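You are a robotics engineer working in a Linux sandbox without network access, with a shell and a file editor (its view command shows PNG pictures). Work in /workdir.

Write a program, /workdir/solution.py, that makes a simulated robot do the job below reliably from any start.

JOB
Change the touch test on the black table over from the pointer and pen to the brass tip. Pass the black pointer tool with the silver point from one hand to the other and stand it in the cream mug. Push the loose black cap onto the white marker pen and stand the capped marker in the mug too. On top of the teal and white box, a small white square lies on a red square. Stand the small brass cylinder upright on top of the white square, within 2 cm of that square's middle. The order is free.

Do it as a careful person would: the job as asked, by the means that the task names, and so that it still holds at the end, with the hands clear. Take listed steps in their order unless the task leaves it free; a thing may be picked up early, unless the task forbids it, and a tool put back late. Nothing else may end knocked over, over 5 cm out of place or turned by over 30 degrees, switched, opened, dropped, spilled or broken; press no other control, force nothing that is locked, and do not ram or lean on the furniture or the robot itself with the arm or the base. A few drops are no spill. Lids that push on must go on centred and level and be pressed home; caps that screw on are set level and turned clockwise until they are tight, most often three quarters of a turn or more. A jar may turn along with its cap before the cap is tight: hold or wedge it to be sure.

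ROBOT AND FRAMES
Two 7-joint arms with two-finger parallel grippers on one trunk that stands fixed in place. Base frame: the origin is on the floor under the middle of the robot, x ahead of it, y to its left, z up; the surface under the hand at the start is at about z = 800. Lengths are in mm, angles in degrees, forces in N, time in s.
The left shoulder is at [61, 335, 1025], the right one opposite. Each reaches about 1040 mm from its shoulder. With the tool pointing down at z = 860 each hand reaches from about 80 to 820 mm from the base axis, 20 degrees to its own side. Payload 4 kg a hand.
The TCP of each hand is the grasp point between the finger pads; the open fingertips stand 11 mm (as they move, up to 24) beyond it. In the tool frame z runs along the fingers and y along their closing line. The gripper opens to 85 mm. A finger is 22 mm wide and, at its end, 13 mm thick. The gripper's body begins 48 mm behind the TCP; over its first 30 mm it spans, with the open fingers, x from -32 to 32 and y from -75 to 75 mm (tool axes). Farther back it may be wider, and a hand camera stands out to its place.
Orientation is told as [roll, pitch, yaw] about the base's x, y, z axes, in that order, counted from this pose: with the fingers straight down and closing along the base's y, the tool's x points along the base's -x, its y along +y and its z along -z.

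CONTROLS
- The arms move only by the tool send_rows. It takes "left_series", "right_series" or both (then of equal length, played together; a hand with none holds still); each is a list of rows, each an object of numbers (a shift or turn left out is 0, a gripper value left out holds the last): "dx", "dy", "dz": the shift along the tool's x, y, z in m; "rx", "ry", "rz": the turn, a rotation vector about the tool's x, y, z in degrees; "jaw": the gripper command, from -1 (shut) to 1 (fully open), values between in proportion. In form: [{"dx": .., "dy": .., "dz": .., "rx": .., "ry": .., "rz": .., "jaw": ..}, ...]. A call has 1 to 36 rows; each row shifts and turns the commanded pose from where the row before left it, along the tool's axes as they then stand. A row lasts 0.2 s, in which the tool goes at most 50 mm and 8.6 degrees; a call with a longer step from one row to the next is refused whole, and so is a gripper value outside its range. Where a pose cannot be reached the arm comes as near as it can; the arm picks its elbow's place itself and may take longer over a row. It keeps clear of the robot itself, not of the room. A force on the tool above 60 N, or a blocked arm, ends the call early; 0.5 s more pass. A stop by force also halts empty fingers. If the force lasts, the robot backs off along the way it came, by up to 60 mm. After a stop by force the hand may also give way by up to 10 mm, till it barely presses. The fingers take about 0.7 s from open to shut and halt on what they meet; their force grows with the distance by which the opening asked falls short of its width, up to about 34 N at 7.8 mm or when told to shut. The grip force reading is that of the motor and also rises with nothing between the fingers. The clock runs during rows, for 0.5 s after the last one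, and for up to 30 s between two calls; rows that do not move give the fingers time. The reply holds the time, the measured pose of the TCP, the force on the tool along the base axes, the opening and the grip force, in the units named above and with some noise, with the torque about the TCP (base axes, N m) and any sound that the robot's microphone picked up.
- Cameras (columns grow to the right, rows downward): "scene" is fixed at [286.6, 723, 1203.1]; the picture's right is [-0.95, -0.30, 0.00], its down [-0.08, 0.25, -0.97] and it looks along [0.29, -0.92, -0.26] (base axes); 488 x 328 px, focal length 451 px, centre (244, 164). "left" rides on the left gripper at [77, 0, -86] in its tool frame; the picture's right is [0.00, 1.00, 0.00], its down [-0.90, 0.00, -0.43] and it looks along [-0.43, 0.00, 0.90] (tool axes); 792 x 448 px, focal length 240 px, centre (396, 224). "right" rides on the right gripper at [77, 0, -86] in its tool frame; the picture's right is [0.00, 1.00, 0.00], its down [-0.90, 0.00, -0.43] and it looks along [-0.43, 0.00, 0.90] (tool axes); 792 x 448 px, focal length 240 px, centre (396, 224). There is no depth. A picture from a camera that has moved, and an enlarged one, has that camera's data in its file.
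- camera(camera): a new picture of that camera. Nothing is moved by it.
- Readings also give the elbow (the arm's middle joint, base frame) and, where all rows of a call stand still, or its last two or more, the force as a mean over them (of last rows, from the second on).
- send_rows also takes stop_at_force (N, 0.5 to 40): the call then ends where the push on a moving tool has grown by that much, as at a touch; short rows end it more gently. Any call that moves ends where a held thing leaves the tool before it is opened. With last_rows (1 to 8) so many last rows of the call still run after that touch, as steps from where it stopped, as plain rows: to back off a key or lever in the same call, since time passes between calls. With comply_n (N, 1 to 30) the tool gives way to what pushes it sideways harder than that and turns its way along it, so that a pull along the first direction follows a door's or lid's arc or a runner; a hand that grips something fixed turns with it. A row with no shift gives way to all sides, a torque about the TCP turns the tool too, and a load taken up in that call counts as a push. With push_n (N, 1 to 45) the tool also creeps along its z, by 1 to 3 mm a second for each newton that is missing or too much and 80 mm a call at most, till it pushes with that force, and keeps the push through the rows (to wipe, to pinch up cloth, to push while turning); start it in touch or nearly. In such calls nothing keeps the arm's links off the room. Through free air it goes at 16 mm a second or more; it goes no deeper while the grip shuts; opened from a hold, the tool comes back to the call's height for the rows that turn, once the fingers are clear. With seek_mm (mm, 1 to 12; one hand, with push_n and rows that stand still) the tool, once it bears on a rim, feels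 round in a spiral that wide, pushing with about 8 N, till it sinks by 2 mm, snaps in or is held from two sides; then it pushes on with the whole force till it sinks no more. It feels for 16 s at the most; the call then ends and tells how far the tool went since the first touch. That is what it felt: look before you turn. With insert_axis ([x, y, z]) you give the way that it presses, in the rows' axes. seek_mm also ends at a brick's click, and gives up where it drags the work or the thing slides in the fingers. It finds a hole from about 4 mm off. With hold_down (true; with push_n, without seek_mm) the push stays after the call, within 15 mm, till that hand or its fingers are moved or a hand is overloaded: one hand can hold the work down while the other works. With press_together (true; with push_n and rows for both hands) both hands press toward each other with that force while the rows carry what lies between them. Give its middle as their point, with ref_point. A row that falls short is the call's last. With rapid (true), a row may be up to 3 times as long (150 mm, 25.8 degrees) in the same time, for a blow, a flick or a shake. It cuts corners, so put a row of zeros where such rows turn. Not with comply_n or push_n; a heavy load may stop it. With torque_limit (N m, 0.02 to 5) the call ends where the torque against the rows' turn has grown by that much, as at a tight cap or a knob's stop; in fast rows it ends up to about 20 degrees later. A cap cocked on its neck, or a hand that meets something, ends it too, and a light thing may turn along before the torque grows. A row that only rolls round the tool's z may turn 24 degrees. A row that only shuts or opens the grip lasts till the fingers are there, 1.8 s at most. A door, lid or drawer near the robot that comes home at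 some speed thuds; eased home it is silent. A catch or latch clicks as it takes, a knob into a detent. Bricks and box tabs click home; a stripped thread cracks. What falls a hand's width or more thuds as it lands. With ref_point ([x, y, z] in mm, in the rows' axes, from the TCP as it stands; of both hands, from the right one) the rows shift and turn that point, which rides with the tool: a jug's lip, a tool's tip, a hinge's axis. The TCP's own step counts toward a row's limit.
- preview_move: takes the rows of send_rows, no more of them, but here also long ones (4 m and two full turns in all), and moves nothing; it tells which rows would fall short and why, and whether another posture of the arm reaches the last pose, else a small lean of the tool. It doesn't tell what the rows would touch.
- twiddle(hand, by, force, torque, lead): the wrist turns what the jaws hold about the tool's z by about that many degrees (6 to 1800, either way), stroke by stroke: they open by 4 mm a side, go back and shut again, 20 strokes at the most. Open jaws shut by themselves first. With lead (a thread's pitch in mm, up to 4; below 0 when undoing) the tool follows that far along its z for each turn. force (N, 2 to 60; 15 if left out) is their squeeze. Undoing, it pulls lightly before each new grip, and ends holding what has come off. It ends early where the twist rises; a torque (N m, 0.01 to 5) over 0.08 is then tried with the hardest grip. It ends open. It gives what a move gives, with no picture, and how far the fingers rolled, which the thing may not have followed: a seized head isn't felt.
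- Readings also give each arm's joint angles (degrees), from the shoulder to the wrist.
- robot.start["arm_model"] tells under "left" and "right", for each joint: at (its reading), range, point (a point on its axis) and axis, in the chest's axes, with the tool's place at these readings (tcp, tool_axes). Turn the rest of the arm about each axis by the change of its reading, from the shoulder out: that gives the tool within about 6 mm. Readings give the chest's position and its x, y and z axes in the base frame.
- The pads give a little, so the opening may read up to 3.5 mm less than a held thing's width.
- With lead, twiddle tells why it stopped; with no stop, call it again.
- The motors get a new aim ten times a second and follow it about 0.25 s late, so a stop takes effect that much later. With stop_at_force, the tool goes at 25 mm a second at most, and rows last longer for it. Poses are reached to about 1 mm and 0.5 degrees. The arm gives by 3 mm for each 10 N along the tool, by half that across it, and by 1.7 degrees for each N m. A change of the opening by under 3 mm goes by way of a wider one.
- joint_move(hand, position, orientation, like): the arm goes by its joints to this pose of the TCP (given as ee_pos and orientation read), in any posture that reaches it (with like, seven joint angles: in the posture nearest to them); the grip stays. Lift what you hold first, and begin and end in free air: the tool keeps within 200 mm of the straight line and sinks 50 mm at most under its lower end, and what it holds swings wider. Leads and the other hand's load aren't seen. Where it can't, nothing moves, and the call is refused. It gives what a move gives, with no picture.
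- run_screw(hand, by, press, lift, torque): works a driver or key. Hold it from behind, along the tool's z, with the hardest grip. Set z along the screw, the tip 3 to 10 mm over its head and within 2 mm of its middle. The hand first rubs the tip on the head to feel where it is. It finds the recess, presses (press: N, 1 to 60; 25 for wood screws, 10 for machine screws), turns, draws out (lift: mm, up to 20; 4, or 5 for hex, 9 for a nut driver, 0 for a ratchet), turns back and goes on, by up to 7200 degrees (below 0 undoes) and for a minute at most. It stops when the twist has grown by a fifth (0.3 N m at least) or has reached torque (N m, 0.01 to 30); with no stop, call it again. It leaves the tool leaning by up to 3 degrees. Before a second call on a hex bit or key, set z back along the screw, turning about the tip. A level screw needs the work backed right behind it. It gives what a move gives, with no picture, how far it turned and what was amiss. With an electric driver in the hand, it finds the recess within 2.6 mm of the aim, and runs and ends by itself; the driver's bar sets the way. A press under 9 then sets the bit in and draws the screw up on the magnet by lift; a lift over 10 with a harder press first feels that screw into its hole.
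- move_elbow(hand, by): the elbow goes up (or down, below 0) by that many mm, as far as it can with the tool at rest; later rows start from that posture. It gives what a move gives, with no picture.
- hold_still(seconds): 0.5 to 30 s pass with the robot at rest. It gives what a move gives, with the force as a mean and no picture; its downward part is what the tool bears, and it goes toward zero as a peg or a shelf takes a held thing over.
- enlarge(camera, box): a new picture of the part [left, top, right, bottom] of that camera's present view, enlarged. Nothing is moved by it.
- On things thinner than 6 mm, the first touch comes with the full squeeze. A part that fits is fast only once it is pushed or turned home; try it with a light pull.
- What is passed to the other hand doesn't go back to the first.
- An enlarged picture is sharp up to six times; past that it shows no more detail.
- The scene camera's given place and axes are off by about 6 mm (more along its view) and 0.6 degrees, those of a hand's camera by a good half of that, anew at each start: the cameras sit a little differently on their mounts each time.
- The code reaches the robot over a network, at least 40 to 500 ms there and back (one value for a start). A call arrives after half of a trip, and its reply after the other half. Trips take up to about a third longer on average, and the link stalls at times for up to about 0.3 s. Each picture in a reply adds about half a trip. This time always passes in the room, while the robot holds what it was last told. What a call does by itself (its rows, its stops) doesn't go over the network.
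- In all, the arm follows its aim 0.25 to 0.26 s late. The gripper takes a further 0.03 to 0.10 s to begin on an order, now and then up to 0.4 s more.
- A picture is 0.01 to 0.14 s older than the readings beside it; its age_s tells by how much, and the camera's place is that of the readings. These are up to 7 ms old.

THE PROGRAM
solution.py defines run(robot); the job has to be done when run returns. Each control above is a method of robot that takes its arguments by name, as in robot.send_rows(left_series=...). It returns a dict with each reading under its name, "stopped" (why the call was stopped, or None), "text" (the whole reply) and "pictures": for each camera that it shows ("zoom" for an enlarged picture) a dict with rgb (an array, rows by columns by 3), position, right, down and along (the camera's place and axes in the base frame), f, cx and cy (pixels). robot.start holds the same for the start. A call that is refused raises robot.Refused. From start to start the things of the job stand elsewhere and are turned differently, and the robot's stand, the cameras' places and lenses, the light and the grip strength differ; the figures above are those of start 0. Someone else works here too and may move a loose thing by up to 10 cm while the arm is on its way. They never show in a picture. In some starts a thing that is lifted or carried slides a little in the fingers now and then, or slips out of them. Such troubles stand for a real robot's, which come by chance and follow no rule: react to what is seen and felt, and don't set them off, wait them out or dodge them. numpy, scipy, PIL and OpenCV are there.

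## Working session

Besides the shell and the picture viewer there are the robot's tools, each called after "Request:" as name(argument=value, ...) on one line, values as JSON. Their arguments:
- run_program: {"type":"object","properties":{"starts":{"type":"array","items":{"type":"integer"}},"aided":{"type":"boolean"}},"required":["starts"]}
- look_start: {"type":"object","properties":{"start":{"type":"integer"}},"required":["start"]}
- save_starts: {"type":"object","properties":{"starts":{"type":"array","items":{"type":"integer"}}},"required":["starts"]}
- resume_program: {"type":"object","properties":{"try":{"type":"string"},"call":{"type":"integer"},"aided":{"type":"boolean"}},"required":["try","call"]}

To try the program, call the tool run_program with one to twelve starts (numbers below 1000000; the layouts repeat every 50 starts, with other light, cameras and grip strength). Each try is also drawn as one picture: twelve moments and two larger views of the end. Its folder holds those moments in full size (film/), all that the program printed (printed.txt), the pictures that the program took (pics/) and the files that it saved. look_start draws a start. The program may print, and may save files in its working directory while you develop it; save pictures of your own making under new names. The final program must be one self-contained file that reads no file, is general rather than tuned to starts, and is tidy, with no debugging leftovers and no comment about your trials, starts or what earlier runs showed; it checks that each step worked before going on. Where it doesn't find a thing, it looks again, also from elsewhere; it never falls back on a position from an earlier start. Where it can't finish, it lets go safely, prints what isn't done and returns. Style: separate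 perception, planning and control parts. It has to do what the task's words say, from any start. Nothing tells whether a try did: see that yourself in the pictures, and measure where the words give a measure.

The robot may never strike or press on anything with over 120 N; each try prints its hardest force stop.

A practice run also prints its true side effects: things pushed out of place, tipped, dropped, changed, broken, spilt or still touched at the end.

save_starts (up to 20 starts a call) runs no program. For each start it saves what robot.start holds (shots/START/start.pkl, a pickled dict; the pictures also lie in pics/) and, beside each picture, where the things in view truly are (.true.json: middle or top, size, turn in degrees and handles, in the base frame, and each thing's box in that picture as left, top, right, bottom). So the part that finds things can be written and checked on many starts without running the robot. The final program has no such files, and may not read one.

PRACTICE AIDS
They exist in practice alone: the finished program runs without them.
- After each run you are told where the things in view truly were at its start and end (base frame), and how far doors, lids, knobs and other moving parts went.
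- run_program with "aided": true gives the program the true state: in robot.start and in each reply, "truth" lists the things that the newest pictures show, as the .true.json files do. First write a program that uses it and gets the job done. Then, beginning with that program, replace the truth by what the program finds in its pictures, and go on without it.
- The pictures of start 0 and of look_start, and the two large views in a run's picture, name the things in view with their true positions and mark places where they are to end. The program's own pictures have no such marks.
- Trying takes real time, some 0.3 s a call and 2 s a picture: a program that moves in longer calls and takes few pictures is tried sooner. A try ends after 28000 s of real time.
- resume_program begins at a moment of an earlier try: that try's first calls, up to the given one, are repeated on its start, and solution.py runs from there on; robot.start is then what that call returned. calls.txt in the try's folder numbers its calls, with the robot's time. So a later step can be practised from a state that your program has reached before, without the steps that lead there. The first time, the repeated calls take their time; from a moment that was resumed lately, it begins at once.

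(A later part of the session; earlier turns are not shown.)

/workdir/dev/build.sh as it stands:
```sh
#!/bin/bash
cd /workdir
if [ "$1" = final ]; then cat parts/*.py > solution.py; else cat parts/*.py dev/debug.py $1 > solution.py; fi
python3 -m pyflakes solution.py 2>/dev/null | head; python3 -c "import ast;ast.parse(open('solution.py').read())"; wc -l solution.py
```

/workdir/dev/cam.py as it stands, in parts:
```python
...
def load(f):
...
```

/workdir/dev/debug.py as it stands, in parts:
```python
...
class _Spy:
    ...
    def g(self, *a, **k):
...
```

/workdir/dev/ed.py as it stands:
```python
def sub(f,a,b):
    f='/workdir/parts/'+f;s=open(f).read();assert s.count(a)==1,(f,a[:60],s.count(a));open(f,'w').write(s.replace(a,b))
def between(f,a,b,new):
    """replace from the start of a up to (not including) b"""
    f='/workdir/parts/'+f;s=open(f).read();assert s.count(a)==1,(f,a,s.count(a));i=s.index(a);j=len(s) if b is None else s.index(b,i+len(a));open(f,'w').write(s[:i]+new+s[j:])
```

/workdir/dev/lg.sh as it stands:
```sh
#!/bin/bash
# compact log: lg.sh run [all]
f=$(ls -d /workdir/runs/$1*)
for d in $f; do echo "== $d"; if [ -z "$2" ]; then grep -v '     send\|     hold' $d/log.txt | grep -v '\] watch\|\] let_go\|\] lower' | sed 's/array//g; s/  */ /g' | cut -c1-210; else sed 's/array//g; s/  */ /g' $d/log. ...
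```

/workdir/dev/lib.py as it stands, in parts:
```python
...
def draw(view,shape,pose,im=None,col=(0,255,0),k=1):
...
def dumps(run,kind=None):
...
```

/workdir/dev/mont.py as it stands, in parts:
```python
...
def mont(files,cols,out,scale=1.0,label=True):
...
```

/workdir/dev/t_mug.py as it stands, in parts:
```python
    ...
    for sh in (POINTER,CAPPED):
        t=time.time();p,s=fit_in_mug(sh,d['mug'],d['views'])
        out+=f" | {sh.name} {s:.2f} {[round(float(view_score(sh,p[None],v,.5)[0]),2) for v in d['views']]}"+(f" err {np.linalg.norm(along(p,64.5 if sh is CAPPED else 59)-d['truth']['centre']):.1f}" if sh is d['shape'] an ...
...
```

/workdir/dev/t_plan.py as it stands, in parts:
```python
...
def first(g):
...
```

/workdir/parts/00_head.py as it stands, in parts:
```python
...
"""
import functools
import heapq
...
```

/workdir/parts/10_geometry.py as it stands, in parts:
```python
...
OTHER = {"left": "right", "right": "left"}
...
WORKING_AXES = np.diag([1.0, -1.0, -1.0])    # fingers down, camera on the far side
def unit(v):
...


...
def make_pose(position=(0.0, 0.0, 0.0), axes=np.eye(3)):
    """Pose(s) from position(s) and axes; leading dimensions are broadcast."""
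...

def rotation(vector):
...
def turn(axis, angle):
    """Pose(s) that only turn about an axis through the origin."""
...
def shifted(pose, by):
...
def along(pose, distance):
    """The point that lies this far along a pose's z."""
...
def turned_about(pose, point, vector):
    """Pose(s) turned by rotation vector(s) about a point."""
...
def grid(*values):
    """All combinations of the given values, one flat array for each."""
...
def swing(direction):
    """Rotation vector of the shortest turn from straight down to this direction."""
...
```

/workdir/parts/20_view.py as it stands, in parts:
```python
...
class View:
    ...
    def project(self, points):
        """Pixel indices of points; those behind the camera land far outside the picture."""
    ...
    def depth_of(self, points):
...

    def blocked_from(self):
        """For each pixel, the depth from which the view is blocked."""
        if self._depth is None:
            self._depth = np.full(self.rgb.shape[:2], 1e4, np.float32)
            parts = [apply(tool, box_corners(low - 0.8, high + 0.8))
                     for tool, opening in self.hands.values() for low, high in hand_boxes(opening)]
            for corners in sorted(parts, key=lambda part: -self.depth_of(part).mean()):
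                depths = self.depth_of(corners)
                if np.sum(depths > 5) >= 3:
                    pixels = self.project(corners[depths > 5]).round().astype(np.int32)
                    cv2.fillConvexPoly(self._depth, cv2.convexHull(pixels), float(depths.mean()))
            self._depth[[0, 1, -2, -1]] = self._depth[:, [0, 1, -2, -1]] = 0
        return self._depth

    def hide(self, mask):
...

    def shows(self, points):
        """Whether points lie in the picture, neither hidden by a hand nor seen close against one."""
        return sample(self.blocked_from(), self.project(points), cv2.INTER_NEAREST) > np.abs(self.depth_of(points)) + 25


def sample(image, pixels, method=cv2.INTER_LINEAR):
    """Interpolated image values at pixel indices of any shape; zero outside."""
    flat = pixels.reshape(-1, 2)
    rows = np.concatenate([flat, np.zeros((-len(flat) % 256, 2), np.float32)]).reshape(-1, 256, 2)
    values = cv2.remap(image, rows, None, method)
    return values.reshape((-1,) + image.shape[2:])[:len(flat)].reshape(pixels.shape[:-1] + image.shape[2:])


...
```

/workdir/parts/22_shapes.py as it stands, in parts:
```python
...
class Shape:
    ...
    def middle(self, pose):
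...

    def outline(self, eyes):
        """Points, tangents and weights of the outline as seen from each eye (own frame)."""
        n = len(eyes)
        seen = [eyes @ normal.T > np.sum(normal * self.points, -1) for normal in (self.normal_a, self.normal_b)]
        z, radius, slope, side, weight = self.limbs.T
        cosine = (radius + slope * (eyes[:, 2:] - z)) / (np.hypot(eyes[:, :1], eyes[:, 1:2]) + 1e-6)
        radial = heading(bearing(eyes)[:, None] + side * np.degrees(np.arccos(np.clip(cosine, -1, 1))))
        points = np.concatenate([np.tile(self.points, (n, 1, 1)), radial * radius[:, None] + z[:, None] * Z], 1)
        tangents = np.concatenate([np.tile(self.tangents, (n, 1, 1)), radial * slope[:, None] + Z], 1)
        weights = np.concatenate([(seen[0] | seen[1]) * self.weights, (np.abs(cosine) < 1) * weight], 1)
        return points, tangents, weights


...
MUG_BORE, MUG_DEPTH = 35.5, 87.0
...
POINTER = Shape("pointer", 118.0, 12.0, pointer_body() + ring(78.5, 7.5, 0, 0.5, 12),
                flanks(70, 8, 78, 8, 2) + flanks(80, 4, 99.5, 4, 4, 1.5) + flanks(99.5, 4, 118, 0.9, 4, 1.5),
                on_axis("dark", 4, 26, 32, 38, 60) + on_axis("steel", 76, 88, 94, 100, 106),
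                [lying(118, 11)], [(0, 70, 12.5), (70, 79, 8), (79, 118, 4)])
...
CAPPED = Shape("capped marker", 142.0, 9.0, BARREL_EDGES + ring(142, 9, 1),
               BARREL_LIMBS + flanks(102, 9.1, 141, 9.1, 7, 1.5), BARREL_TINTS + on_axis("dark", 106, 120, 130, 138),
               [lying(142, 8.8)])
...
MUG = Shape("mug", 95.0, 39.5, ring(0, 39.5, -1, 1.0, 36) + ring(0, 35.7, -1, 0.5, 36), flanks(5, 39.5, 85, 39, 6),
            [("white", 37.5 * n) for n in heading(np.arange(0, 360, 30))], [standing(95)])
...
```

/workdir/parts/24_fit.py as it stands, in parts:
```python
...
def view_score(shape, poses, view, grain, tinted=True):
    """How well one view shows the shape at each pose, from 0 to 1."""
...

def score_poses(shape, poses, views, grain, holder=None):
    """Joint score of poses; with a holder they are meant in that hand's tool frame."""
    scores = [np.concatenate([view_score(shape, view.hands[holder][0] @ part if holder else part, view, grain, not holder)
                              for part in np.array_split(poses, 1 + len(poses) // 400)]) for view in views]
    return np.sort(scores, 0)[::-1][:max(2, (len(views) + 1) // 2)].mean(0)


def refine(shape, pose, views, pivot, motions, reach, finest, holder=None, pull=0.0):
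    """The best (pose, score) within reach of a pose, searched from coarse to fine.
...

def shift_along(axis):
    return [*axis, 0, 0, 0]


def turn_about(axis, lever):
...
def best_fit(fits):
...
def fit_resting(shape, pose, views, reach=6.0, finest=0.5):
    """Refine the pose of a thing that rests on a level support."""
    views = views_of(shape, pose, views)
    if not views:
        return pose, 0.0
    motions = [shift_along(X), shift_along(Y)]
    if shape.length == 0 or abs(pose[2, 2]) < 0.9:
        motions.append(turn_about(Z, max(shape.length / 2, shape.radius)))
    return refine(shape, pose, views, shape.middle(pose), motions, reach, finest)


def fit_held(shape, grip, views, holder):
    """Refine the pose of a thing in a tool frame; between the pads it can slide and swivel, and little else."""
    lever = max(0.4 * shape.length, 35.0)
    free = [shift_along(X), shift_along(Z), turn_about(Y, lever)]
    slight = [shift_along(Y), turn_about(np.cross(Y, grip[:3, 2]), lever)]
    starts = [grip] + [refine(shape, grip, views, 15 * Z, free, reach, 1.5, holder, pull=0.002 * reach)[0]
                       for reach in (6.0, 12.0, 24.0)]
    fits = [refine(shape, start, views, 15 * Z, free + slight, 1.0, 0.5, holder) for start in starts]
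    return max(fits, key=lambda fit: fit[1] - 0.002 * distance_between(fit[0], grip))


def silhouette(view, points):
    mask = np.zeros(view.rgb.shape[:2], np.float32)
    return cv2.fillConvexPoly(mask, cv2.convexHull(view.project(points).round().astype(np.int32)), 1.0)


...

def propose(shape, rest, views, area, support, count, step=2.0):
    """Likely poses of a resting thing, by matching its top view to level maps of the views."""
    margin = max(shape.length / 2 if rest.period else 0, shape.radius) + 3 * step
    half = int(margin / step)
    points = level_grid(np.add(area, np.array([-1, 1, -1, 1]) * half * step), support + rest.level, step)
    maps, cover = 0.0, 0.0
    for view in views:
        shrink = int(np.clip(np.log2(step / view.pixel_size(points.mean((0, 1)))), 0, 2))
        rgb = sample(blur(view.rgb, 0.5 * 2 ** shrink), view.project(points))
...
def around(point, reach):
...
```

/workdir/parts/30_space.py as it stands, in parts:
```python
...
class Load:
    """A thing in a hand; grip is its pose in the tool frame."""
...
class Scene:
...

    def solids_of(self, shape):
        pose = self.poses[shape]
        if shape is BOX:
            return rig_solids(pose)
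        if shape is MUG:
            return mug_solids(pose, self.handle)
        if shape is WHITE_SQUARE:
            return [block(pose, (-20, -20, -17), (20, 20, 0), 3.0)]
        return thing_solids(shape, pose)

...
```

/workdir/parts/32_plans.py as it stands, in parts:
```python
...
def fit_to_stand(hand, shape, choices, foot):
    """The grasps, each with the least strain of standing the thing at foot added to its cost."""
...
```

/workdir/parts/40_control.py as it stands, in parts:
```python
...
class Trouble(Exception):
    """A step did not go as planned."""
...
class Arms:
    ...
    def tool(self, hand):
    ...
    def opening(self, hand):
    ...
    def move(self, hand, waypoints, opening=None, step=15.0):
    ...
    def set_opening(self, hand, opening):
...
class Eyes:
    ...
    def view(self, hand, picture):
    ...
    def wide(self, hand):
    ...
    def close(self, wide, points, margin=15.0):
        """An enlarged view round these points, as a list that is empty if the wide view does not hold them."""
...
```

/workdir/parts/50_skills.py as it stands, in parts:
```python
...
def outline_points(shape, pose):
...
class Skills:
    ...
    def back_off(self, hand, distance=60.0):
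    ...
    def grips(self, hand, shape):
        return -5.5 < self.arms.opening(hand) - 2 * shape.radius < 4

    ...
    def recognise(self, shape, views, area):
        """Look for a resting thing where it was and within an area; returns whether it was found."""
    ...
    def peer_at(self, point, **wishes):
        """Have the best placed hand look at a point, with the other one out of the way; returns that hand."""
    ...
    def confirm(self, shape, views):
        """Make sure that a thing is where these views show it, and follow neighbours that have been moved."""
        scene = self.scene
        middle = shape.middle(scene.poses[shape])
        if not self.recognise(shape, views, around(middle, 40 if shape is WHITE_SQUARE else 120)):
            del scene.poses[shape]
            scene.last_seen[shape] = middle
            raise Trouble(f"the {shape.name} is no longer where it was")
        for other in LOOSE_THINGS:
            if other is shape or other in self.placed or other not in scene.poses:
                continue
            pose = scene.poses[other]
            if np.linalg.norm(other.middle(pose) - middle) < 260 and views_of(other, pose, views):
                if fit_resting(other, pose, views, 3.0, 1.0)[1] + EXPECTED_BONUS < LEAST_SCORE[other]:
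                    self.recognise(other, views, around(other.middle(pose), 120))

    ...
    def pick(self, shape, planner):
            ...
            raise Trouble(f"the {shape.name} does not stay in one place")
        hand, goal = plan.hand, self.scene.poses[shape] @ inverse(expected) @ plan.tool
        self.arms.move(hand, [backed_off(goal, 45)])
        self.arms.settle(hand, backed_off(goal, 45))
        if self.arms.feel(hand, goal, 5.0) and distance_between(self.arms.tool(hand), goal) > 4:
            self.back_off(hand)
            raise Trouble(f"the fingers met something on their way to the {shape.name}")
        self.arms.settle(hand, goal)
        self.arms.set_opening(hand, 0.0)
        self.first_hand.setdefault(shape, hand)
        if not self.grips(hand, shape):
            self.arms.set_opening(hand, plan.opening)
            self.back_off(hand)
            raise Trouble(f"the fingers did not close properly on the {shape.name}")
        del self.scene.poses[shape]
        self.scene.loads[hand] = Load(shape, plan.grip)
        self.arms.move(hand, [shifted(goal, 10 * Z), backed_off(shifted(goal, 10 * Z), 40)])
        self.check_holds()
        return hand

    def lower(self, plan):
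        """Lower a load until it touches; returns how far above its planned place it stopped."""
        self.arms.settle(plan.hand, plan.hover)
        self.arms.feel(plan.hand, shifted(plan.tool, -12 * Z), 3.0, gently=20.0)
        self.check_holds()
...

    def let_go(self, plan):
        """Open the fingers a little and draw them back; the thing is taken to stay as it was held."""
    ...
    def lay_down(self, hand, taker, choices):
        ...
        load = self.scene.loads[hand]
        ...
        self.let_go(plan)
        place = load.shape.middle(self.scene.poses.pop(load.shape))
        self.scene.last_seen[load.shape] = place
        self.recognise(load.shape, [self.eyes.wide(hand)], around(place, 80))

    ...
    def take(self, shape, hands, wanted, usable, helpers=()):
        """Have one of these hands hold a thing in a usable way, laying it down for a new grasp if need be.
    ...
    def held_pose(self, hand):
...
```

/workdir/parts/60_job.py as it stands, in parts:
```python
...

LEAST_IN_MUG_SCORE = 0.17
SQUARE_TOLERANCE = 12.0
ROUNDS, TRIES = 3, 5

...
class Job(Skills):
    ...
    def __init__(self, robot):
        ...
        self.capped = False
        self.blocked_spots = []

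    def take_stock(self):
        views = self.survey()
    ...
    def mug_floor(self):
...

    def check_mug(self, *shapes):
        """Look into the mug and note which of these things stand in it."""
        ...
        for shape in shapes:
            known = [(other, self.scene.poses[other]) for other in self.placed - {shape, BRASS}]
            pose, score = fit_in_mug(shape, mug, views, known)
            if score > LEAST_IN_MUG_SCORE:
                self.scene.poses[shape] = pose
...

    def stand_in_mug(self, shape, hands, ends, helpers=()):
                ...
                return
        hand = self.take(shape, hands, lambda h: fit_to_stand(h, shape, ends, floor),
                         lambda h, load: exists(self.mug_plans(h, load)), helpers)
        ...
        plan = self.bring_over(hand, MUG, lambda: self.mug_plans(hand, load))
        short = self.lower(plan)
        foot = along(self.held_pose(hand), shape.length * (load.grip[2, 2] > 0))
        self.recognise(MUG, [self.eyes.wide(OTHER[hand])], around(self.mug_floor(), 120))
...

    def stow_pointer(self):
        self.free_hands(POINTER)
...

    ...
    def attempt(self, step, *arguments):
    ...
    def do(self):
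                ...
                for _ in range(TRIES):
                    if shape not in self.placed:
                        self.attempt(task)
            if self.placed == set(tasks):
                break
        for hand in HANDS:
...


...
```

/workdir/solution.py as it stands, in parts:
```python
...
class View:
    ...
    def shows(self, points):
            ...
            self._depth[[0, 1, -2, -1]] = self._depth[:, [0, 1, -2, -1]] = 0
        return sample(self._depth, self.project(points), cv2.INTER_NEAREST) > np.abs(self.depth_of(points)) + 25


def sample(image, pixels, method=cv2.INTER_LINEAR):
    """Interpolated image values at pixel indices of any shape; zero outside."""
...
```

```bash
cd /workdir/dev; cat > t_top.py <<'E'
from lib import *
import copy
def part(shape,z0,z1):
    p=copy.copy(shape);k=(shape.points[:,2]>=z0)&(shape.points[:,2]<=z1)
    for a in ('points','tangents','normal_a','normal_b','weights'):setattr(p,a,getattr(shape,a)[k])
    p.limbs=shape.limbs[(shape.limbs[:,0]>=z0)&(shape.limbs[:,0]<=z1)];p.tints={}
    return p
def leaning(shape,mug,fs,rs):
    def disc(r,s):
        x,y=grid(*[np.arange(-(r//s),r//s+1)*s]*2);k=np.hypot(x,y)<=r;return np.outer(x[k],X)+np.outer(y[k],Y)
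    feet=disc(MUG_BORE-3,fs)+along(mug,MUG_DEPTH);rims=disc(MUG_BORE-shape.radius+1,rs)+mug[:3,3]
    f,r=[g.astype(int) for g in grid(range(len(feet)),range(len(rims)))]
    down=unit(feet[f]-rims[r])
    return make_pose(feet[f]-shape.length*down,rotation(swing(down))@WORKING_AXES)
def agreed(shape,poses,views,grain,tinted=False):
    s=np.array([np.concatenate([view_score(shape,p,v,grain,tinted) for p in np.array_split(poses,1+len(poses)//1500)]) for v in views])
    return (s.mean(0)+s.min(0))/2
def fit2(shape,mug,views):
    P=leaning(shape,mug,10,1.5)
    if shape is POINTER: P=np.concatenate([P@turn(Z,r) for r in (0,22.5,45,67.5)]);top=part(shape,0,22)
    else: P=P@shape.reversal;top=part(shape,115,142)
    s=agreed(top,P,views,1.0);o=np.argsort(-s)[:300];P=P[o];s1=s[o[0]]
    s=agreed(shape,P,views,1.0,True);fits=[]
    for pose in P[np.argsort(-s)[:4]]:
        motions = [shift_along(X), shift_along(Y), turn_about(X, 60), turn_about(Y, 60), turn_about(pose[:3, 2], 8)]
        fits.append(refine(shape, pose, views, along(pose,10 if shape is POINTER else 130), motions, 2.0, 0.5))
    return (*best_fit(fits),s1)
ims=[]
for r in sys.argv[1:]:
  for d in dumps(r,'mug'):
    out=f"{r} {d['n']} {d['shape'].name:14s}"
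    for sh in (POINTER,CAPPED):
        t=time.time();p,s,s1=fit2(sh,d['mug'],d['views'])
        out+=f" | {sh.name} {time.time()-t:.0f}s top {s1:.2f} {s:.2f} {[round(float(view_score(sh,p[None],v,.5)[0]),2) for v in d['views']]}"+(f" err {np.linalg.norm(along(p,64.5 if sh is CAPPED else 59)-d['truth']['centre']):.1f}" if sh is d['shape'] and d['truth'] else '')
        if sh is POINTER: cur=[draw(v,sh,p) for v in d['views']]
        else: cur=[draw(v,sh,p,im,(0,0,255)) for v,im in zip(d['views'],cur)]
    print(out);ims+=[c[40:408,196:596] for c in cur]
mont(ims,6,'/workdir/dev/m1.png',.7)
E
python3 t_top.py 010_start13 011_start5 011_start16 011_start10 011_start9
```

```text
010_start13 71 pointer        | pointer 4s top 0.33 0.29 [0.3, 0.28] err 1.8 | capped marker 1s top 0.23 0.19 [0.04, 0.33]
010_start13 154 capped marker  | pointer 4s top 0.24 0.20 [0.31, 0.09] | capped marker 1s top 0.32 0.27 [0.31, 0.23] err 0.6
010_start13 162 capped marker  | pointer 4s top 0.27 0.25 [0.19, 0.32] | capped marker 1s top 0.40 0.27 [0.2, 0.33] err 0.4
011_start5 66 pointer        | pointer 4s top 0.25 0.24 [0.09, 0.38] err 3.3 | capped marker 1s top 0.22 0.16 [0.03, 0.29]
011_start5 74 pointer        | pointer 4s top 0.27 0.23 [0.39, 0.08] err 3.7 | capped marker 1s top 0.22 0.16 [0.24, 0.09]
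011_start5 330 capped marker  | pointer 5s top 0.43 0.26 [0.29, 0.22] | capped marker 1s top 0.29 0.24 [0.22, 0.26] err 1.1
011_start5 338 capped marker  | pointer 5s top 0.43 0.27 [0.27, 0.26] | capped marker 1s top 0.27 0.27 [0.28, 0.26] err 1.1
011_start16 68 pointer        | pointer 4s top 0.34 0.18 [0.09, 0.27] err 9.8 | capped marker 1s top 0.20 0.25 [0.04, 0.45]
011_start16 154 capped marker  | pointer 4s top 0.28 0.17 [0.19, 0.16] | capped marker 1s top 0.31 0.26 [0.22, 0.29] err 1.6
011_start10 100 pointer        | pointer 4s top 0.34 0.35 [0.67, 0.03] err 10.8 | capped marker 1s top 0.17 0.22 [0.4, 0.05]
011_start10 183 capped marker  | pointer 4s top 0.33 0.17 [0.1, 0.23] | capped marker 1s top 0.34 0.22 [0.19, 0.24] err 1.0
011_start9 61 pointer        | pointer 4s top 0.32 0.27 [0.2, 0.35] err 0.8 | capped marker 1s top 0.17 0.22 [0.02, 0.41]
011_start9 423 capped marker  | pointer 4s top 0.29 0.23 [0.16, 0.29] | capped marker 1s top 0.39 0.34 [0.39, 0.3] err 1.7
```

```bash
cd /workdir/dev; cat > e1.py <<'E'
from ed import *
sub('20_view.py','''    def blocked_from(self):
        """For each pixel, the depth from which the view is blocked."""
        if self._depth is None:''','''    def shows(self, points):
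        """Whether points lie in the picture, neither hidden by a hand nor seen close against one."""
        if self._depth is None:''')
between('20_view.py','''        return self._depth
''','''def sample(''','''        return sample(self._depth, self.project(points), cv2.INTER_NEAREST) > np.abs(self.depth_of(points)) + 25


''')
sub('22_shapes.py','''    def outline(self, eyes):''','''    def part(self, z0, z1):
        """The same shape with only the outline between two stations."""
        part, kept = copy.copy(self), (z0 <= self.points[:, 2]) & (self.points[:, 2] <= z1)
        for name in ("points", "tangents", "normal_a", "normal_b", "weights"):
            setattr(part, name, getattr(self, name)[kept])
        part.limbs = self.limbs[(z0 <= self.limbs[:, 0]) & (self.limbs[:, 0] <= z1)]
        return part

    def outline(self, eyes):''')
sub('00_head.py','import functools','import copy\nimport functools')
between('24_fit.py','def score_poses(','def shift_along(','''def view_scores(shape, poses, views, grain, tinted=True, holder=None):
    """Scores by view and pose; with a holder the poses are meant in that hand's tool frame."""
    parts = np.array_split(poses, 1 + len(poses) * len(shape.points) // 40000)
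    return np.array([np.concatenate([view_score(shape, view.hands[holder][0] @ part if holder else part, view, grain, tinted)
                                     for part in parts]) for view in views])


def by_better_views(shape, views, **options):
    """A scorer of poses that passes over the worse half of many views, in which the thing may be hidden."""
    def score(poses, grain):
        scores = np.sort(view_scores(shape, poses, views, grain, **options), 0)
        return scores[-max(2, (len(views) + 1) // 2):].mean(0)
    return score


def by_all_views(shape, views, **options):
    """A scorer of poses for which a chance likeness in one view counts for little."""
    def score(poses, grain):
        scores = view_scores(shape, poses, views, grain, **options)
        return (scores.mean(0) + scores.min(0)) / 2
    return score


def refine(scorer, pose, pivot, motions, reach, finest, pull=0.0):
    """The best (pose, score) within reach of a pose, searched from coarse to fine.

    Each row of motions is a shift and a turn about the pivot for one mm of one freedom;
    pull is the score that is given up for straying as far as the reach.
    """
    motions = np.array(motions, float)
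    centres = np.zeros((1, len(motions)))
    count = 3 if len(motions) <= 3 else 1
    step = reach / count
    while True:
        offsets = np.stack(grid(*[np.arange(-count, count + 1.0) * step] * len(motions)), -1)
        trials = np.unique((centres[:, None] + offsets).reshape(-1, len(motions)).round(3), axis=0)
        poses = shifted(turned_about(pose, pivot, trials @ motions[:, 3:]), trials @ motions[:, :3])
        scores = scorer(poses, max(0.6 * step, finest))
        order = np.argsort(pull * np.linalg.norm(trials, axis=1) / reach - scores)
        if step <= finest:
            return poses[order[0]], float(scores[order[0]])
        centres, step, count = trials[order[:4]], step / 2, 1


''')
sub('24_fit.py','return refine(shape, pose, views, shape.middle(pose), motions, reach, finest)','return refine(by_better_views(shape, views), pose, shape.middle(pose), motions, reach, finest)')
sub('24_fit.py','''    starts = [grip] + [refine(shape, grip, views, 15 * Z, free, reach, 1.5, holder, pull=0.002 * reach)[0]
                       for reach in (6.0, 12.0, 24.0)]
    fits = [refine(shape, start, views, 15 * Z, free + slight, 1.0, 0.5, holder) for start in starts]
''','''    scorer = by_better_views(shape, views, tinted=False, holder=holder)
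    starts = [grip] + [refine(scorer, grip, 15 * Z, free, reach, 1.5, pull=0.002 * reach)[0] for reach in (6.0, 12.0, 24.0)]
    fits = [refine(scorer, start, 15 * Z, free + slight, 1.0, 0.5) for start in starts]
''')
between('24_fit.py','def silhouette(','def propose(','''def disc(centre, radius, step):
    x, y = grid(*[np.arange(-(radius // step), radius // step + 1) * step] * 2)
    return (centre + np.outer(x, X) + np.outer(y, Y))[np.hypot(x, y) <= radius]


def fit_in_mug(shape, mug, views):
    """The best (pose, score) of a thing that stands on the mug's floor; its upper end is looked for first."""
    feet, crossings = disc(along(mug, MUG_DEPTH), MUG_BORE - 3, 10), disc(mug[:3, 3], MUG_BORE - shape.radius + 1, 1.6)
    down = unit(feet[:, None] - crossings)
    poses = make_pose(feet[:, None] - shape.length * down, rotation(swing(down)) @ WORKING_AXES).reshape(-1, 4, 4)
    poses = np.concatenate([poses @ turn(Z, roll) for roll in ((0, 22, 45, 68) if shape is POINTER else (0,))])
    scorer, fits = by_all_views(shape, views, tinted=shape is not POINTER), []
    for flip, upper in ((np.eye(4), shape.part(0, 25)), (shape.reversal, shape.part(shape.length - 27, shape.length))):
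        trials = poses @ flip
        trials = trials[np.argsort(-by_all_views(upper, views, tinted=False)(trials, 1.0))[:400]]
        for pose in trials[np.argsort(-scorer(trials, 1.0))[:3]]:
            motions = [shift_along(X), shift_along(Y), turn_about(X, 50), turn_about(Y, 50), turn_about(pose[:3, 2], 8)]
            fits.append(refine(scorer, pose, along(pose @ flip, 15), motions, 2.0, 0.5))
    return best_fit(fits)


''')
between('60_job.py','            known = [(other','            if score > LEAST_IN','''            pose, score = fit_in_mug(shape, mug, views)
''')
E
python3 e1.py; sed -i 's/views, known)/views)/' debug.py;  python3 t_mug.py 010_start13 011_start5 011_start16 011_start10 011_start9; grep -n "score_poses" ../parts/* debug.py
```

```text
010_start13 71 pointer        | pointer 0.33 [0.28, 0.28] err 2.0 | capped marker 0.13 [0.1, 0.2]
010_start13 154 capped marker  | pointer 0.20 [0.07, 0.05] | capped marker 0.25 [0.28, 0.24] err 0.6
010_start13 162 capped marker  | pointer 0.21 [0.04, 0.11] | capped marker 0.25 [0.23, 0.32] err 0.3
011_start5 66 pointer        | pointer 0.23 [0.16, 0.13] err 24.2 | capped marker 0.18 [0.1, 0.43]
011_start5 74 pointer        | pointer 0.26 [0.08, 0.09] err 25.7 | capped marker 0.18 [0.39, 0.11]
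011_start5 330 capped marker  | pointer 0.31 [0.26, 0.21] | capped marker 0.23 [0.23, 0.23] err 1.1
011_start5 338 capped marker  | pointer 0.29 [0.21, 0.25] | capped marker 0.26 [0.26, 0.25] err 0.6
011_start16 68 pointer        | pointer 0.23 [0.11, 0.1] err 29.1 | capped marker 0.19 [0.18, 0.19]
011_start16 154 capped marker  | pointer 0.22 [0.07, 0.14] | capped marker 0.24 [0.24, 0.25] err 2.0
011_start10 100 pointer        | pointer 0.27 [0.09, 0.17] err 3.7 | capped marker 0.14 [0.26, 0.1]
011_start10 183 capped marker  | pointer 0.26 [0.17, 0.11] | capped marker 0.20 [0.22, 0.2] err 1.1
011_start9 61 pointer        | pointer 0.36 [0.21, 0.33] err 0.7 | capped marker 0.11 [0.04, 0.34]
011_start9 423 capped marker  | pointer 0.31 [0.18, 0.3] | capped marker 0.32 [0.37, 0.3] err 1.9
```

```bash
cd /workdir/dev; cat > e1.py <<'E'
from ed import *
between('24_fit.py','def fit_in_mug(','def propose(','''def fit_in_mug(shape, mug, views, front_down):
    """The best (pose, score) of a thing that stands on the mug's floor; its upper end is looked for first."""
    feet, crossings = disc(along(mug, MUG_DEPTH), MUG_BORE - 3, 10), disc(mug[:3, 3], MUG_BORE - shape.radius + 1, 1.5)
    down = unit(feet[:, None] - crossings)
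    poses = make_pose(feet[:, None] - shape.length * down, rotation(swing(down)) @ WORKING_AXES).reshape(-1, 4, 4)
    poses = np.concatenate([poses @ turn(Z, roll) for roll in ((0, 22, 45, 68) if shape is POINTER else (0,))])
    poses, top = (poses, 0.0) if front_down else (poses @ shape.reversal, shape.length)
    upper_end = by_all_views(shape.part(top - 26, top + 26), views, tinted=False)
    poses = poses[np.argsort(-upper_end(poses, 1.0))[:300]]
    whole, fits = by_all_views(shape, views), []
    for pose in poses[np.argsort(-whole(poses, 1.0))[:4]]:
        motions = [shift_along(X), shift_along(Y), turn_about(X, 50), turn_about(Y, 50), turn_about(pose[:3, 2], 8)]
        fits.append(refine(whole, pose, along(pose, top), motions, 2.0, 0.5))
    return best_fit(fits)


''')
E
python3 e1.py; sed -i 's/def fit_in_mug(shape, mug, views):/def fit_in_mug(shape, mug, views, fd):/; s/_fit_in_mug(shape, mug, views)/_fit_in_mug(shape, mug, views, fd)/' debug.py; sed -i "s/fit_in_mug(sh,d\['mug'\],d\['views'\])/fit_in_mug(sh,d['mug'],d['views'],sh is POINTER)/" t_mug.py; python3 t_mug.py 010_start13 011_start5 011_start16 011_start10 011_start9; cd ..; dev/lg.sh 011_start5 all | sed -n '/^\[50 /,/^\[58 /p' | cut -c1-200 | sed 's/ q \[.*\] de [0-9]*//'; dev/lg.sh 011_start10 | grep -v 'recognise.* True' | cut -c1-190 | head -40
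```

```text
010_start13 71 pointer        | pointer 0.28 [0.28, 0.29] err 1.8 | capped marker 0.12 [0.12, 0.12]
010_start13 154 capped marker  | pointer 0.17 [0.26, 0.11] | capped marker 0.25 [0.26, 0.25] err 0.3
010_start13 162 capped marker  | pointer 0.25 [0.24, 0.25] | capped marker 0.26 [0.26, 0.27] err 1.7
011_start5 66 pointer        | pointer 0.19 [0.16, 0.27] err 3.0 | capped marker 0.12 [0.11, 0.13]
011_start5 74 pointer        | pointer 0.18 [0.22, 0.16] err 1.0 | capped marker 0.13 [0.19, 0.11]
011_start5 330 capped marker  | pointer 0.25 [0.28, 0.24] | capped marker 0.23 [0.22, 0.23] err 0.7
011_start5 338 capped marker  | pointer 0.27 [0.28, 0.26] | capped marker 0.25 [0.28, 0.24] err 1.4
011_start16 68 pointer        | pointer 0.15 [0.15, 0.17] err 14.3 | capped marker 0.14 [0.04, 0.44]
011_start16 154 capped marker  | pointer 0.16 [0.17, 0.16] | capped marker 0.25 [0.24, 0.26] err 1.3
011_start10 100 pointer        | pointer 0.25 [0.38, 0.2] err 6.9 | capped marker 0.13 [0.22, 0.1]
011_start10 183 capped marker  | pointer 0.15 [0.15, 0.16] | capped marker 0.22 [0.22, 0.22] err 1.0
011_start9 61 pointer        | pointer 0.23 [0.2, 0.34] err 0.9 | capped marker 0.11 [0.04, 0.34]
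011_start9 423 capped marker  | pointer 0.20 [0.17, 0.28] | capped marker 0.32 [0.35, 0.31] err 1.9
[50 107s c57] recognise mug True 0.49 (([ 583.5, -204.2, 847.5]), 0, -1) ([582.0, -223.0, 847.0], -94.0, 0)
[50 107s c58] plan 1.8 l[ 570. -205. 923.] tilt 31 az -43 tw -39 40.0 
[52 112s c58] send 4 l[ 569. -205. 1045.] tilt 31 az -43 tw -39 w 21.9 40.7 F [1.0, 0.3, -0.7] 
[52 112s c58] lower 
[53 118s c58] send 36 3.0 l[ 568. -207. 928.] tilt 31 az -43 tw -39 w 21.9 40.8 F [0.3, -0.2, -0.7] stopped in row 27 (left hand): the force on the tool changed by
[54 118s c58] recognise mug True 0.62 (([ 583. , -204.8, 847.5]), 0, -1) ([582.0, -223.0, 847.0], -94.0, 0)
[54 118s c58] let_go 
[55 120s c58] send 2 l[ 569. -207. 928.] tilt 31 az -43 tw -39 w 40.0 0.0 F [0.9, -0.2, 0.2] 
[56 121s c58] send 4 l[ 560. -194. 987.] tilt 31 az -43 tw -39 w 40.0 0.1 F [0.4, -0.5, 0.2] 
[56 121s c58] check_mug pointer
[58 125s c59] send 13 l[468. 302. 951.] tilt 15 az -30 tw -30 w 40.0 0.1 F [-0.2, -0.6, 0.0] 
== /workdir/runs/011_start10
[9 12s c37] stow_pointer 
[9 12s c37] pick pointer
[11 46s c39] plan 3.2 l[860. 74. 828.] tilt 30 az -44 tw -44 80.0 o[48.5 0. 47.7] ax-120.0
[21 64s c42] TROUBLE in pick the left hand did not get through: stopped in row 5 (left hand): the held thing left the tool; the commanded pose is now the measured one
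[22 65s c42] stow_pointer 
[22 65s c42] pick pointer
[25 71s c49] plan 1.9 l[862. 72. 828.] tilt 30 az -42 tw -42 50.0 o[48.5 0. 47.7] ax-120.0
[34 95s c52] take_over_pointer left
[37 102s c54] TROUBLE in take_over_pointer the left hand did not get through: stopped in row 10 (left hand): the held thing left the tool; the commanded pose is now the measured one
[38 103s c54] stow_pointer 
[38 103s c54] pick pointer
[41 107s c58] plan 0.9 l[716. 59. 828.] tilt 15 az -31 tw -31 50.0 o[54.1 0. 31.7] ax-105.0
[50 125s c60] take_over_pointer left
[59 136s c64] held pointer left 2 0.36 o[54.1 0. 31.7] ax-105.0 -> o[54.1 -0.1 31.7] ax-101.4 | mid [464.4 -14.4 893.7] tilt 104.7 ([466.0, -13.0, 896.0], 134.0, 38)
[63 147s c64] hand_on left
[65 151s c65] bring_over right mug
[65 151s c66] plan 2.3 r[ 676. -170. 922.] tilt 40 az 21 tw 19 40.0 
[73 162s c69] held pointer right 2 0.48 o[8.6 0. 2.5] ax-39.7 -> o[ 7.3 -1. 2.4] ax-38.4 | mid [ 683.6 -162.3 989.1] tilt 177.8 ([684.0, -164.0, 990.0], 101.0, 88)
[75 162s c71] plan 1.5 r[ 688. -189. 923.] tilt 37 az 13 tw 9 40.0 
[81 170s c72] held pointer right 2 0.48 o[ 7.3 -1. 2.4] ax-38.4 -> o[ 7.8 -0.1 2.9] ax-38.4 | mid [ 693.3 -183.6 989.9] tilt 176.9 ([693.0, -184.0, 991.0], 138.0, 87)
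[83 170s c74] plan 1.5 r[ 681. -187. 923.] tilt 38 az 9 tw 10 40.0 
[90 190s c75] check_mug pointer
[100 202s c78] recognise pointer False -0.02 (([ 689. , -187. , 865.3]), -61, -1) ([677.0, -181.0, 864.0], -2.0, 94)
[100 202s c81] in mug pointer 0.19 [ 683.5 -186.2 863.8] tilt 158.2 ([677.0, -181.0, 864.0], -2.0, 94)
[100 202s c81] stow_marker 
[100 202s c83] pick cap
[102 212s c84] plan 0.5 l[444. -76. 842.] tilt 35 az -30 tw -30 44.2 o[5.7 0. 3.7] ax-35.0
[112 230s c85] pick marker
[114 236s c86] plan 0.8 r[572. -42. 826.] tilt 0 az 60 tw 89 43.0 o[-58. -0. 17.5] ax90.0
[124 253s c88] press_cap right
[124 253s c88] aim_cap right
[133 262s c90] held cap left 2 0.51 o[5.7 0. 3.7] ax-35.0 -> o[ 5.4 -0.5 2.8] ax-35.8 | mid [564.4 42.2 945.6] tilt 116.2 ([563.0, 41.0, 947.0], -24.0, 66)
[135 262s c91] held marker right 2 0.48 o[-58. -0. 17.5] ax90.0 -> o[-58. -0.5 17.4] ax90.0 | mid [525.5 -37.5 896.5] tilt 65.8 ([525.0, -38.0, 896.0], 56.0, 65)
[153 297s c91] hand_on right
[155 300s c91] bring_over left mug
[155 300s c92] plan 2.7 l[ 686. -145. 948.] tilt 40 az -66 tw -59 34.0 
[165 315s c93] held capped marker left 2 0.54 o[-77.6 -6.5 117.9] ax144.2 -> o[-77.7 -2.1 119.2] ax144.7 | mid [ 684.9 -155.3 993. ] tilt 5.6 ([685.0, -157.0, 993.0], 18.0, 7)
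[167 315s c94] plan 2.0 l[ 687. -145. 950.] tilt 39 az -64 tw -59 34.0 
[173 333s c94] check_mug capped marker
```

```bash
cd /workdir/dev; cat > e1.py <<'E'
from ed import *
between('50_skills.py','''        self.arms.set_opening(hand, 0.0)
        self.first_hand''','''        self.arms.move(hand, [shifted(goal, 10 * Z)''','''        self.close_on(shape, plan)
''')
sub('50_skills.py','''    def lower(self, plan):''','''    def close_on(self, shape, plan):
        """Shut the fingers on a resting thing, and feel and see whether they hold it as planned."""
        hand, poses = plan.hand, self.scene.poses
        self.arms.set_opening(hand, 0.0)
        self.first_hand.setdefault(shape, hand)
        expected = poses[shape] = self.arms.tool(hand) @ plan.grip
        self.recognise(shape, [self.eyes.wide(hand)], around(shape.middle(expected), 120))
        shift = shape.middle(poses[shape]) - shape.middle(expected)
        if not self.grips(hand, shape) or np.linalg.norm(shift) > 14 or abs(poses[shape][:3, 2] @ expected[:3, 2]) < 0.95:
            self.arms.set_opening(hand, plan.opening)
            self.back_off(hand)
            raise Trouble(f"the fingers did not close properly on the {shape.name}")
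        del poses[shape]
        self.scene.loads[hand] = Load(shape, shifted(plan.grip, shift @ self.arms.tool(hand)[:3, :3] * (1, 0, 1)))

    def lower(self, plan):''')
sub('50_skills.py','return -5.5 < self.arms.opening(hand) - 2 * shape.radius < 4','return -4.5 < self.arms.opening(hand) - 2 * shape.radius < 4')
sub('60_job.py','LEAST_IN_MUG_SCORE = 0.17','LEAST_IN_MUG_SCORE = {POINTER: 0.12, CAPPED: 0.17}')
sub('60_job.py','ROUNDS, TRIES = 3, 5','ROUNDS, TRIES = 5, 3')
between('60_job.py','    def check_mug(','        hand = self.take(shape, hands, lambda h: fit_to_stand(h, shape, ends','''    def check_mug(self, shape):
        """Look into the mug from several sides; returns whether a thing stands in it."""
        top, wides, views = self.mug_floor() + (MUG_DEPTH + 20) * Z, [], []
        for _ in range(4):
            hand = self.peer_at(top, used=[view.eye for view in wides], steepest=45)
            wides.append(self.eyes.wide(hand))
            views += self.eyes.close(wides[-1], outline_points(MUG, self.scene.poses[MUG]), 50.0)
            if len(views) < 2:
                continue
            self.confirm(MUG, wides[-2:])
            pose, score = fit_in_mug(shape, self.scene.poses[MUG], views[-2:], self.front_down[shape])
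            if score > LEAST_IN_MUG_SCORE[shape]:
                self.scene.poses[shape] = pose
                self.scene.last_seen.pop(shape, None)
                self.placed.add(shape)
                return True
        return False

    def stand_in_mug(self, shape, hands, ends, helpers=()):
        floor = self.mug_floor()
        if shape in self.front_down and shape in self.scene.last_seen and self.check_mug(shape):
            return
''')
between('60_job.py','''        short = self.lower(plan)
''','    def stow_pointer','''        self.front_down[shape] = load.grip[2, 2] > 0
        short = self.lower(plan)
        foot = along(self.held_pose(hand), shape.length * self.front_down[shape])
        self.recognise(MUG, [self.eyes.wide(OTHER[hand])], around(self.mug_floor(), 120))
        if short > 12 or np.linalg.norm((foot - self.mug_floor())[:2]) > MUG_BORE:
            self.blocked_spots.append(foot)
            self.arms.move(hand, [plan.hover])
            raise Trouble(f"the {shape.name} did not go down into the mug")
        self.let_go(plan)
        self.blocked_spots.clear()
        self.scene.forget(shape)
        if not self.check_mug(shape):
            raise Trouble(f"the {shape.name} is not to be seen in the mug")

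''')
sub('60_job.py','''        self.blocked_spots = []
''','''        self.blocked_spots = []
        self.front_down = {}    # which way round each thing has been held over the mug
''')
sub('60_job.py','''                    if shape not in self.placed:
                        self.attempt(task)
''','''                    if shape not in self.placed:
                        self.attempt(task)
                self.attempt(self.free_hands)
''')
sub('30_space.py','''    def solids_of(self, shape):''','''    def forget(self, shape):
        self.last_seen[shape] = shape.middle(self.poses.pop(shape))

    def solids_of(self, shape):''')
sub('50_skills.py','''            del scene.poses[shape]
            scene.last_seen[shape] = middle
''','''            scene.forget(shape)
''')
sub('50_skills.py','''        place = load.shape.middle(self.scene.poses.pop(load.shape))
        self.scene.last_seen[load.shape] = place
        self.recognise(load.shape, [self.eyes.wide(hand)], around(place, 80))''','''        self.scene.forget(load.shape)
        self.recognise(load.shape, [self.eyes.wide(hand)], around(self.scene.last_seen[load.shape], 80))''')
E
python3 e1.py; cd ..; dev/build.sh; grep -h ' w 1[0-9]\.' runs/01[01]*/log.txt | sed 's/.* w \([0-9.]*\) \([0-9.]*\).*/\1/' | cut -d. -f1 | sort | uniq -c
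```

```text
2088 solution.py
     11 12
     13 16
      2 17
     57 18
    186 19
```

```bash
cd /workdir/dev; cat t_roles.py; sed -n 1,30p t_plan.py; python3 t_roles.py $(seq 0 29) 2>&1 | cut -c1-230
```

```text
from t_plan import *
for k in map(int,sys.argv[1:]):
    s=scene_of(k);P=s.poses[POINTER]
    out=f'{k:2d}'
    for h in HANDS:
      for ch in (POINTER_FRONT,ANYHOW[POINTER]):
        p,dt=first(pick_plans(s,h,HOME[h],POINTER,ch))
        if p:
            g=inverse(p.grip)
            out+=f' | {dt:.0f}s {p.cost:.1f} {h[0]} tilt {angle_between(-Z,p.tool[:3,2]):.0f} s{strain(h,p.tool):.1f} st{along(g,20)[2]:.0f} sl{angle_between(g[:3,2],Z):.0f} sk{90-angle_between(p.tool[:3,1],P[:3,2]):.0f} ln{np.degrees(p.tool[2,1]):.0f} o{p.opening:.0f} gap{clearance(p.tool[None],hand_spheres(p.opening),s.solids(POINTER),h)[0]:.0f}'
            break
    print(out)
from lib import *
import json
def truth(k):
    T={}
    for f in glob.glob(f'/workdir/shots/{k}/pics/*.true.json'):
        d=json.load(open(f))
        for t in (d if isinstance(d,list) else d.get('things',d)): T[t['name']]=t
    return T
def scene_of(k):
    T=truth(k);s=Scene()
    for sh in(POINTER,MARKER,CAP,BRASS,MUG):
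        xy,yaw=true_xy(sh,T)
        s.poses[sh]=make_pose((*xy,800))@turn(Z,yaw)@sh.rests[0].pose
        if sh is MUG:s.handle=yaw
    m=true_xy(MARKER,T)[0]
    s.poses[BOX]=make_pose((m[0]+81,m[1]+353,880))@turn(Z,-1);s.poses[WHITE_SQUARE]=make_pose((m[0]+68,m[1]+326,897))
    return s
def desc(hand,t):
    z=t[:3,2];return f'[{hand[0]} tilt {angle_between(-Z,z):.0f} az {bearing(z):.0f} tw {twist_of(hand,t):.0f} s {strain(hand,t):.1f}]'
def first(g):
    t=time.time();p=next(g,None);return p,time.time()-t
if __name__=='__main__':
  for k in map(int,sys.argv[1:]):
    s=scene_of(k);out=f'{k}: '
    for sh,ch,sk in((POINTER,POINTER_MIDDLE,(0,)),(POINTER,POINTER_ANYHOW,np.arange(-45,46,15)),(BRASS,BRASS_END,(0,)),(MARKER,MARKER_MIDDLE,(0,)),(CAP,CAP_END,(0,))):
        out+=f'\n   {sh.name[:6]}'
        for h in HANDS:
            p,dt=first(pick_plans(s,h,HOME[h],sh,ch,sk))
            out+=f' {dt:.1f}s '+('none' if p is None else f'{p.cost:.1f} o{p.opening:.0f}'+desc(h,p.tool))
    print(out)
 0 | 0s 4.2 l tilt 50 s1.0 st25 sl40 sk15 ln0 o50 gap34 | 0s 4.0 r tilt 30 s0.9 st48 sl60 sk-15 ln-0 o50 gap5
 1 | 0s 6.7 l tilt 40 s0.9 st49 sl130 sk-45 ln-0 o80 gap1
 2
 3 | 0s 3.9 l tilt 50 s0.8 st53 sl40 sk-15 ln0 o50 gap40 | 0s 2.2 r tilt 30 s0.6 st48 sl60 sk0 ln0 o50 gap40
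 4 | 0s 3.8 l tilt 50 s1.1 st59 sl140 sk15 ln-0 o50 gap14 | 0s 2.8 r tilt 40 s0.6 st57 sl130 sk15 ln-0 o50 gap17
 5 | 0s 0.7 l tilt 0 s0.1 st56 sl90 sk0 ln-0 o50 gap16 | 0s 0.6 r tilt 0 s0.0 st56 sl90 sk0 ln0 o50 gap16
 6 | 0s 4.6 l tilt 21 s1.0 st48 sl75 sk14 ln-15 o80 gap11 | 0s 2.0 r tilt 30 s0.5 st56 sl120 sk15 ln-0 o50 gap40
 7 | 0s 1.9 l tilt 30 s0.1 st56 sl60 sk-15 ln0 o50 gap23 | 0s 1.2 r tilt 15 s0.3 st57 sl75 sk0 ln0 o50 gap27
 8 | 0s 6.3 l tilt 50 s0.8 st51 sl140 sk-45 ln-0 o80 gap7 | 0s 5.8 r tilt 33 s0.9 st53 sl60 sk-29 ln15 o80 gap27
 9 | 0s 4.0 r tilt 40 s1.0 st57 sl130 sk30 ln-0 o80 gap36
10 | 0s 3.3 l tilt 30 s0.8 st56 sl120 sk-30 ln-0 o80 gap33 | 0s 6.2 r tilt 50 s0.8 st53 sl40 sk-45 ln0 o80 gap21
11 | 0s 1.1 l tilt 15 s0.0 st55 sl105 sk0 ln-0 o50 gap12 | 0s 0.9 r tilt 0 s0.2 st56 sl90 sk0 ln0 o50 gap12
12 | 1s 6.3 l tilt 15 s0.1 st48 sl90 sk43 ln-15 o80 gap1 | 1s 5.9 r tilt 21 s0.4 st48 sl75 sk29 ln-15 o80 gap0
13 | 0s 3.5 l tilt 40 s0.6 st55 sl50 sk15 ln0 o50 gap9 | 0s 6.0 r tilt 40 s1.0 st47 sl50 sk45 ln0 o80 gap12
14 | 0s 3.4 l tilt 30 s0.4 st56 sl60 sk30 ln0 o80 gap12 | 0s 3.1 r tilt 40 s1.1 st57 sl130 sk15 ln-0 o50 gap40
15 | 0s 0.9 l tilt 0 s0.2 st56 sl90 sk0 ln-0 o50 gap40 | 0s 0.4 r tilt 0 s0.0 st56 sl90 sk0 ln0 o50 gap40
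16 | 0s 1.6 l tilt 0 s0.2 st56 sl90 sk15 ln0 o50 gap9 | 0s 1.3 r tilt 0 s0.0 st56 sl90 sk15 ln0 o50 gap9
17 | 0s 3.0 l tilt 15 s0.8 st47 sl105 sk15 ln-0 o50 gap4 | 0s 3.3 r tilt 30 s0.2 st48 sl120 sk-15 ln-0 o50 gap1
18 | 0s 5.4 l tilt 21 s0.8 st48 sl105 sk29 ln15 o80 gap6 | 0s 3.6 r tilt 15 s0.4 st48 sl105 sk0 ln-0 o50 gap1
19 | 0s 4.7 l tilt 30 s0.5 st56 sl120 sk-30 ln-0 o50 gap3 | 0s 4.0 r tilt 40 s0.0 st57 sl130 sk-30 ln-0 o50 gap8
20 | 0s 2.2 l tilt 40 s0.4 st57 sl130 sk0 ln-0 o50 gap22 | 0s 2.4 r tilt 40 s0.4 st57 sl130 sk-15 ln-0 o50 gap23
21 | 0s 5.0 l tilt 30 s0.5 st56 sl120 sk-45 ln-0 o80 gap6 | 0s 5.3 r tilt 40 s0.7 st55 sl50 sk-45 ln0 o80 gap18
22 | 0s 1.2 l tilt 15 s0.2 st57 sl75 sk0 ln0 o50 gap26 | 0s 1.0 r tilt 15 s0.0 st57 sl75 sk0 ln0 o50 gap26
23 | 0s 2.9 l tilt 30 s0.5 st48 sl60 sk0 ln0 o50 gap6 | 0s 1.9 r tilt 30 s0.0 st48 sl60 sk15 ln0 o50 gap17
24 | 0s 6.8 l tilt 50 s0.7 st51 sl140 sk-45 ln-0 o80 gap7 | 0s 5.5 r tilt 40 s0.9 st55 sl50 sk-45 ln0 o80 gap34
25 | 0s 1.5 l tilt 15 s0.5 st57 sl75 sk0 ln0 o50 gap40 | 0s 1.6 r tilt 15 s0.3 st57 sl75 sk15 ln0 o50 gap40
26 | 0s 4.2 l tilt 50 s0.6 st59 sl140 sk30 ln-0 o80 gap25 | 0s 2.3 r tilt 40 s0.6 st57 sl130 sk0 ln-0 o50 gap40
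27 | 0s 2.9 r tilt 40 s0.9 st57 sl130 sk0 ln-0 o50 gap12
28 | 0s 3.0 l tilt 40 s0.9 st57 sl130 sk15 ln-0 o50 gap40 | 0s 2.4 r tilt 40 s0.6 st57 sl130 sk0 ln-0 o50 gap40
29 | 0s 1.9 l tilt 15 s0.1 st55 sl105 sk-15 ln-0 o50 gap7 | 0s 1.2 r tilt 15 s0.0 st57 sl75 sk-15 ln0 o50 gap15
```

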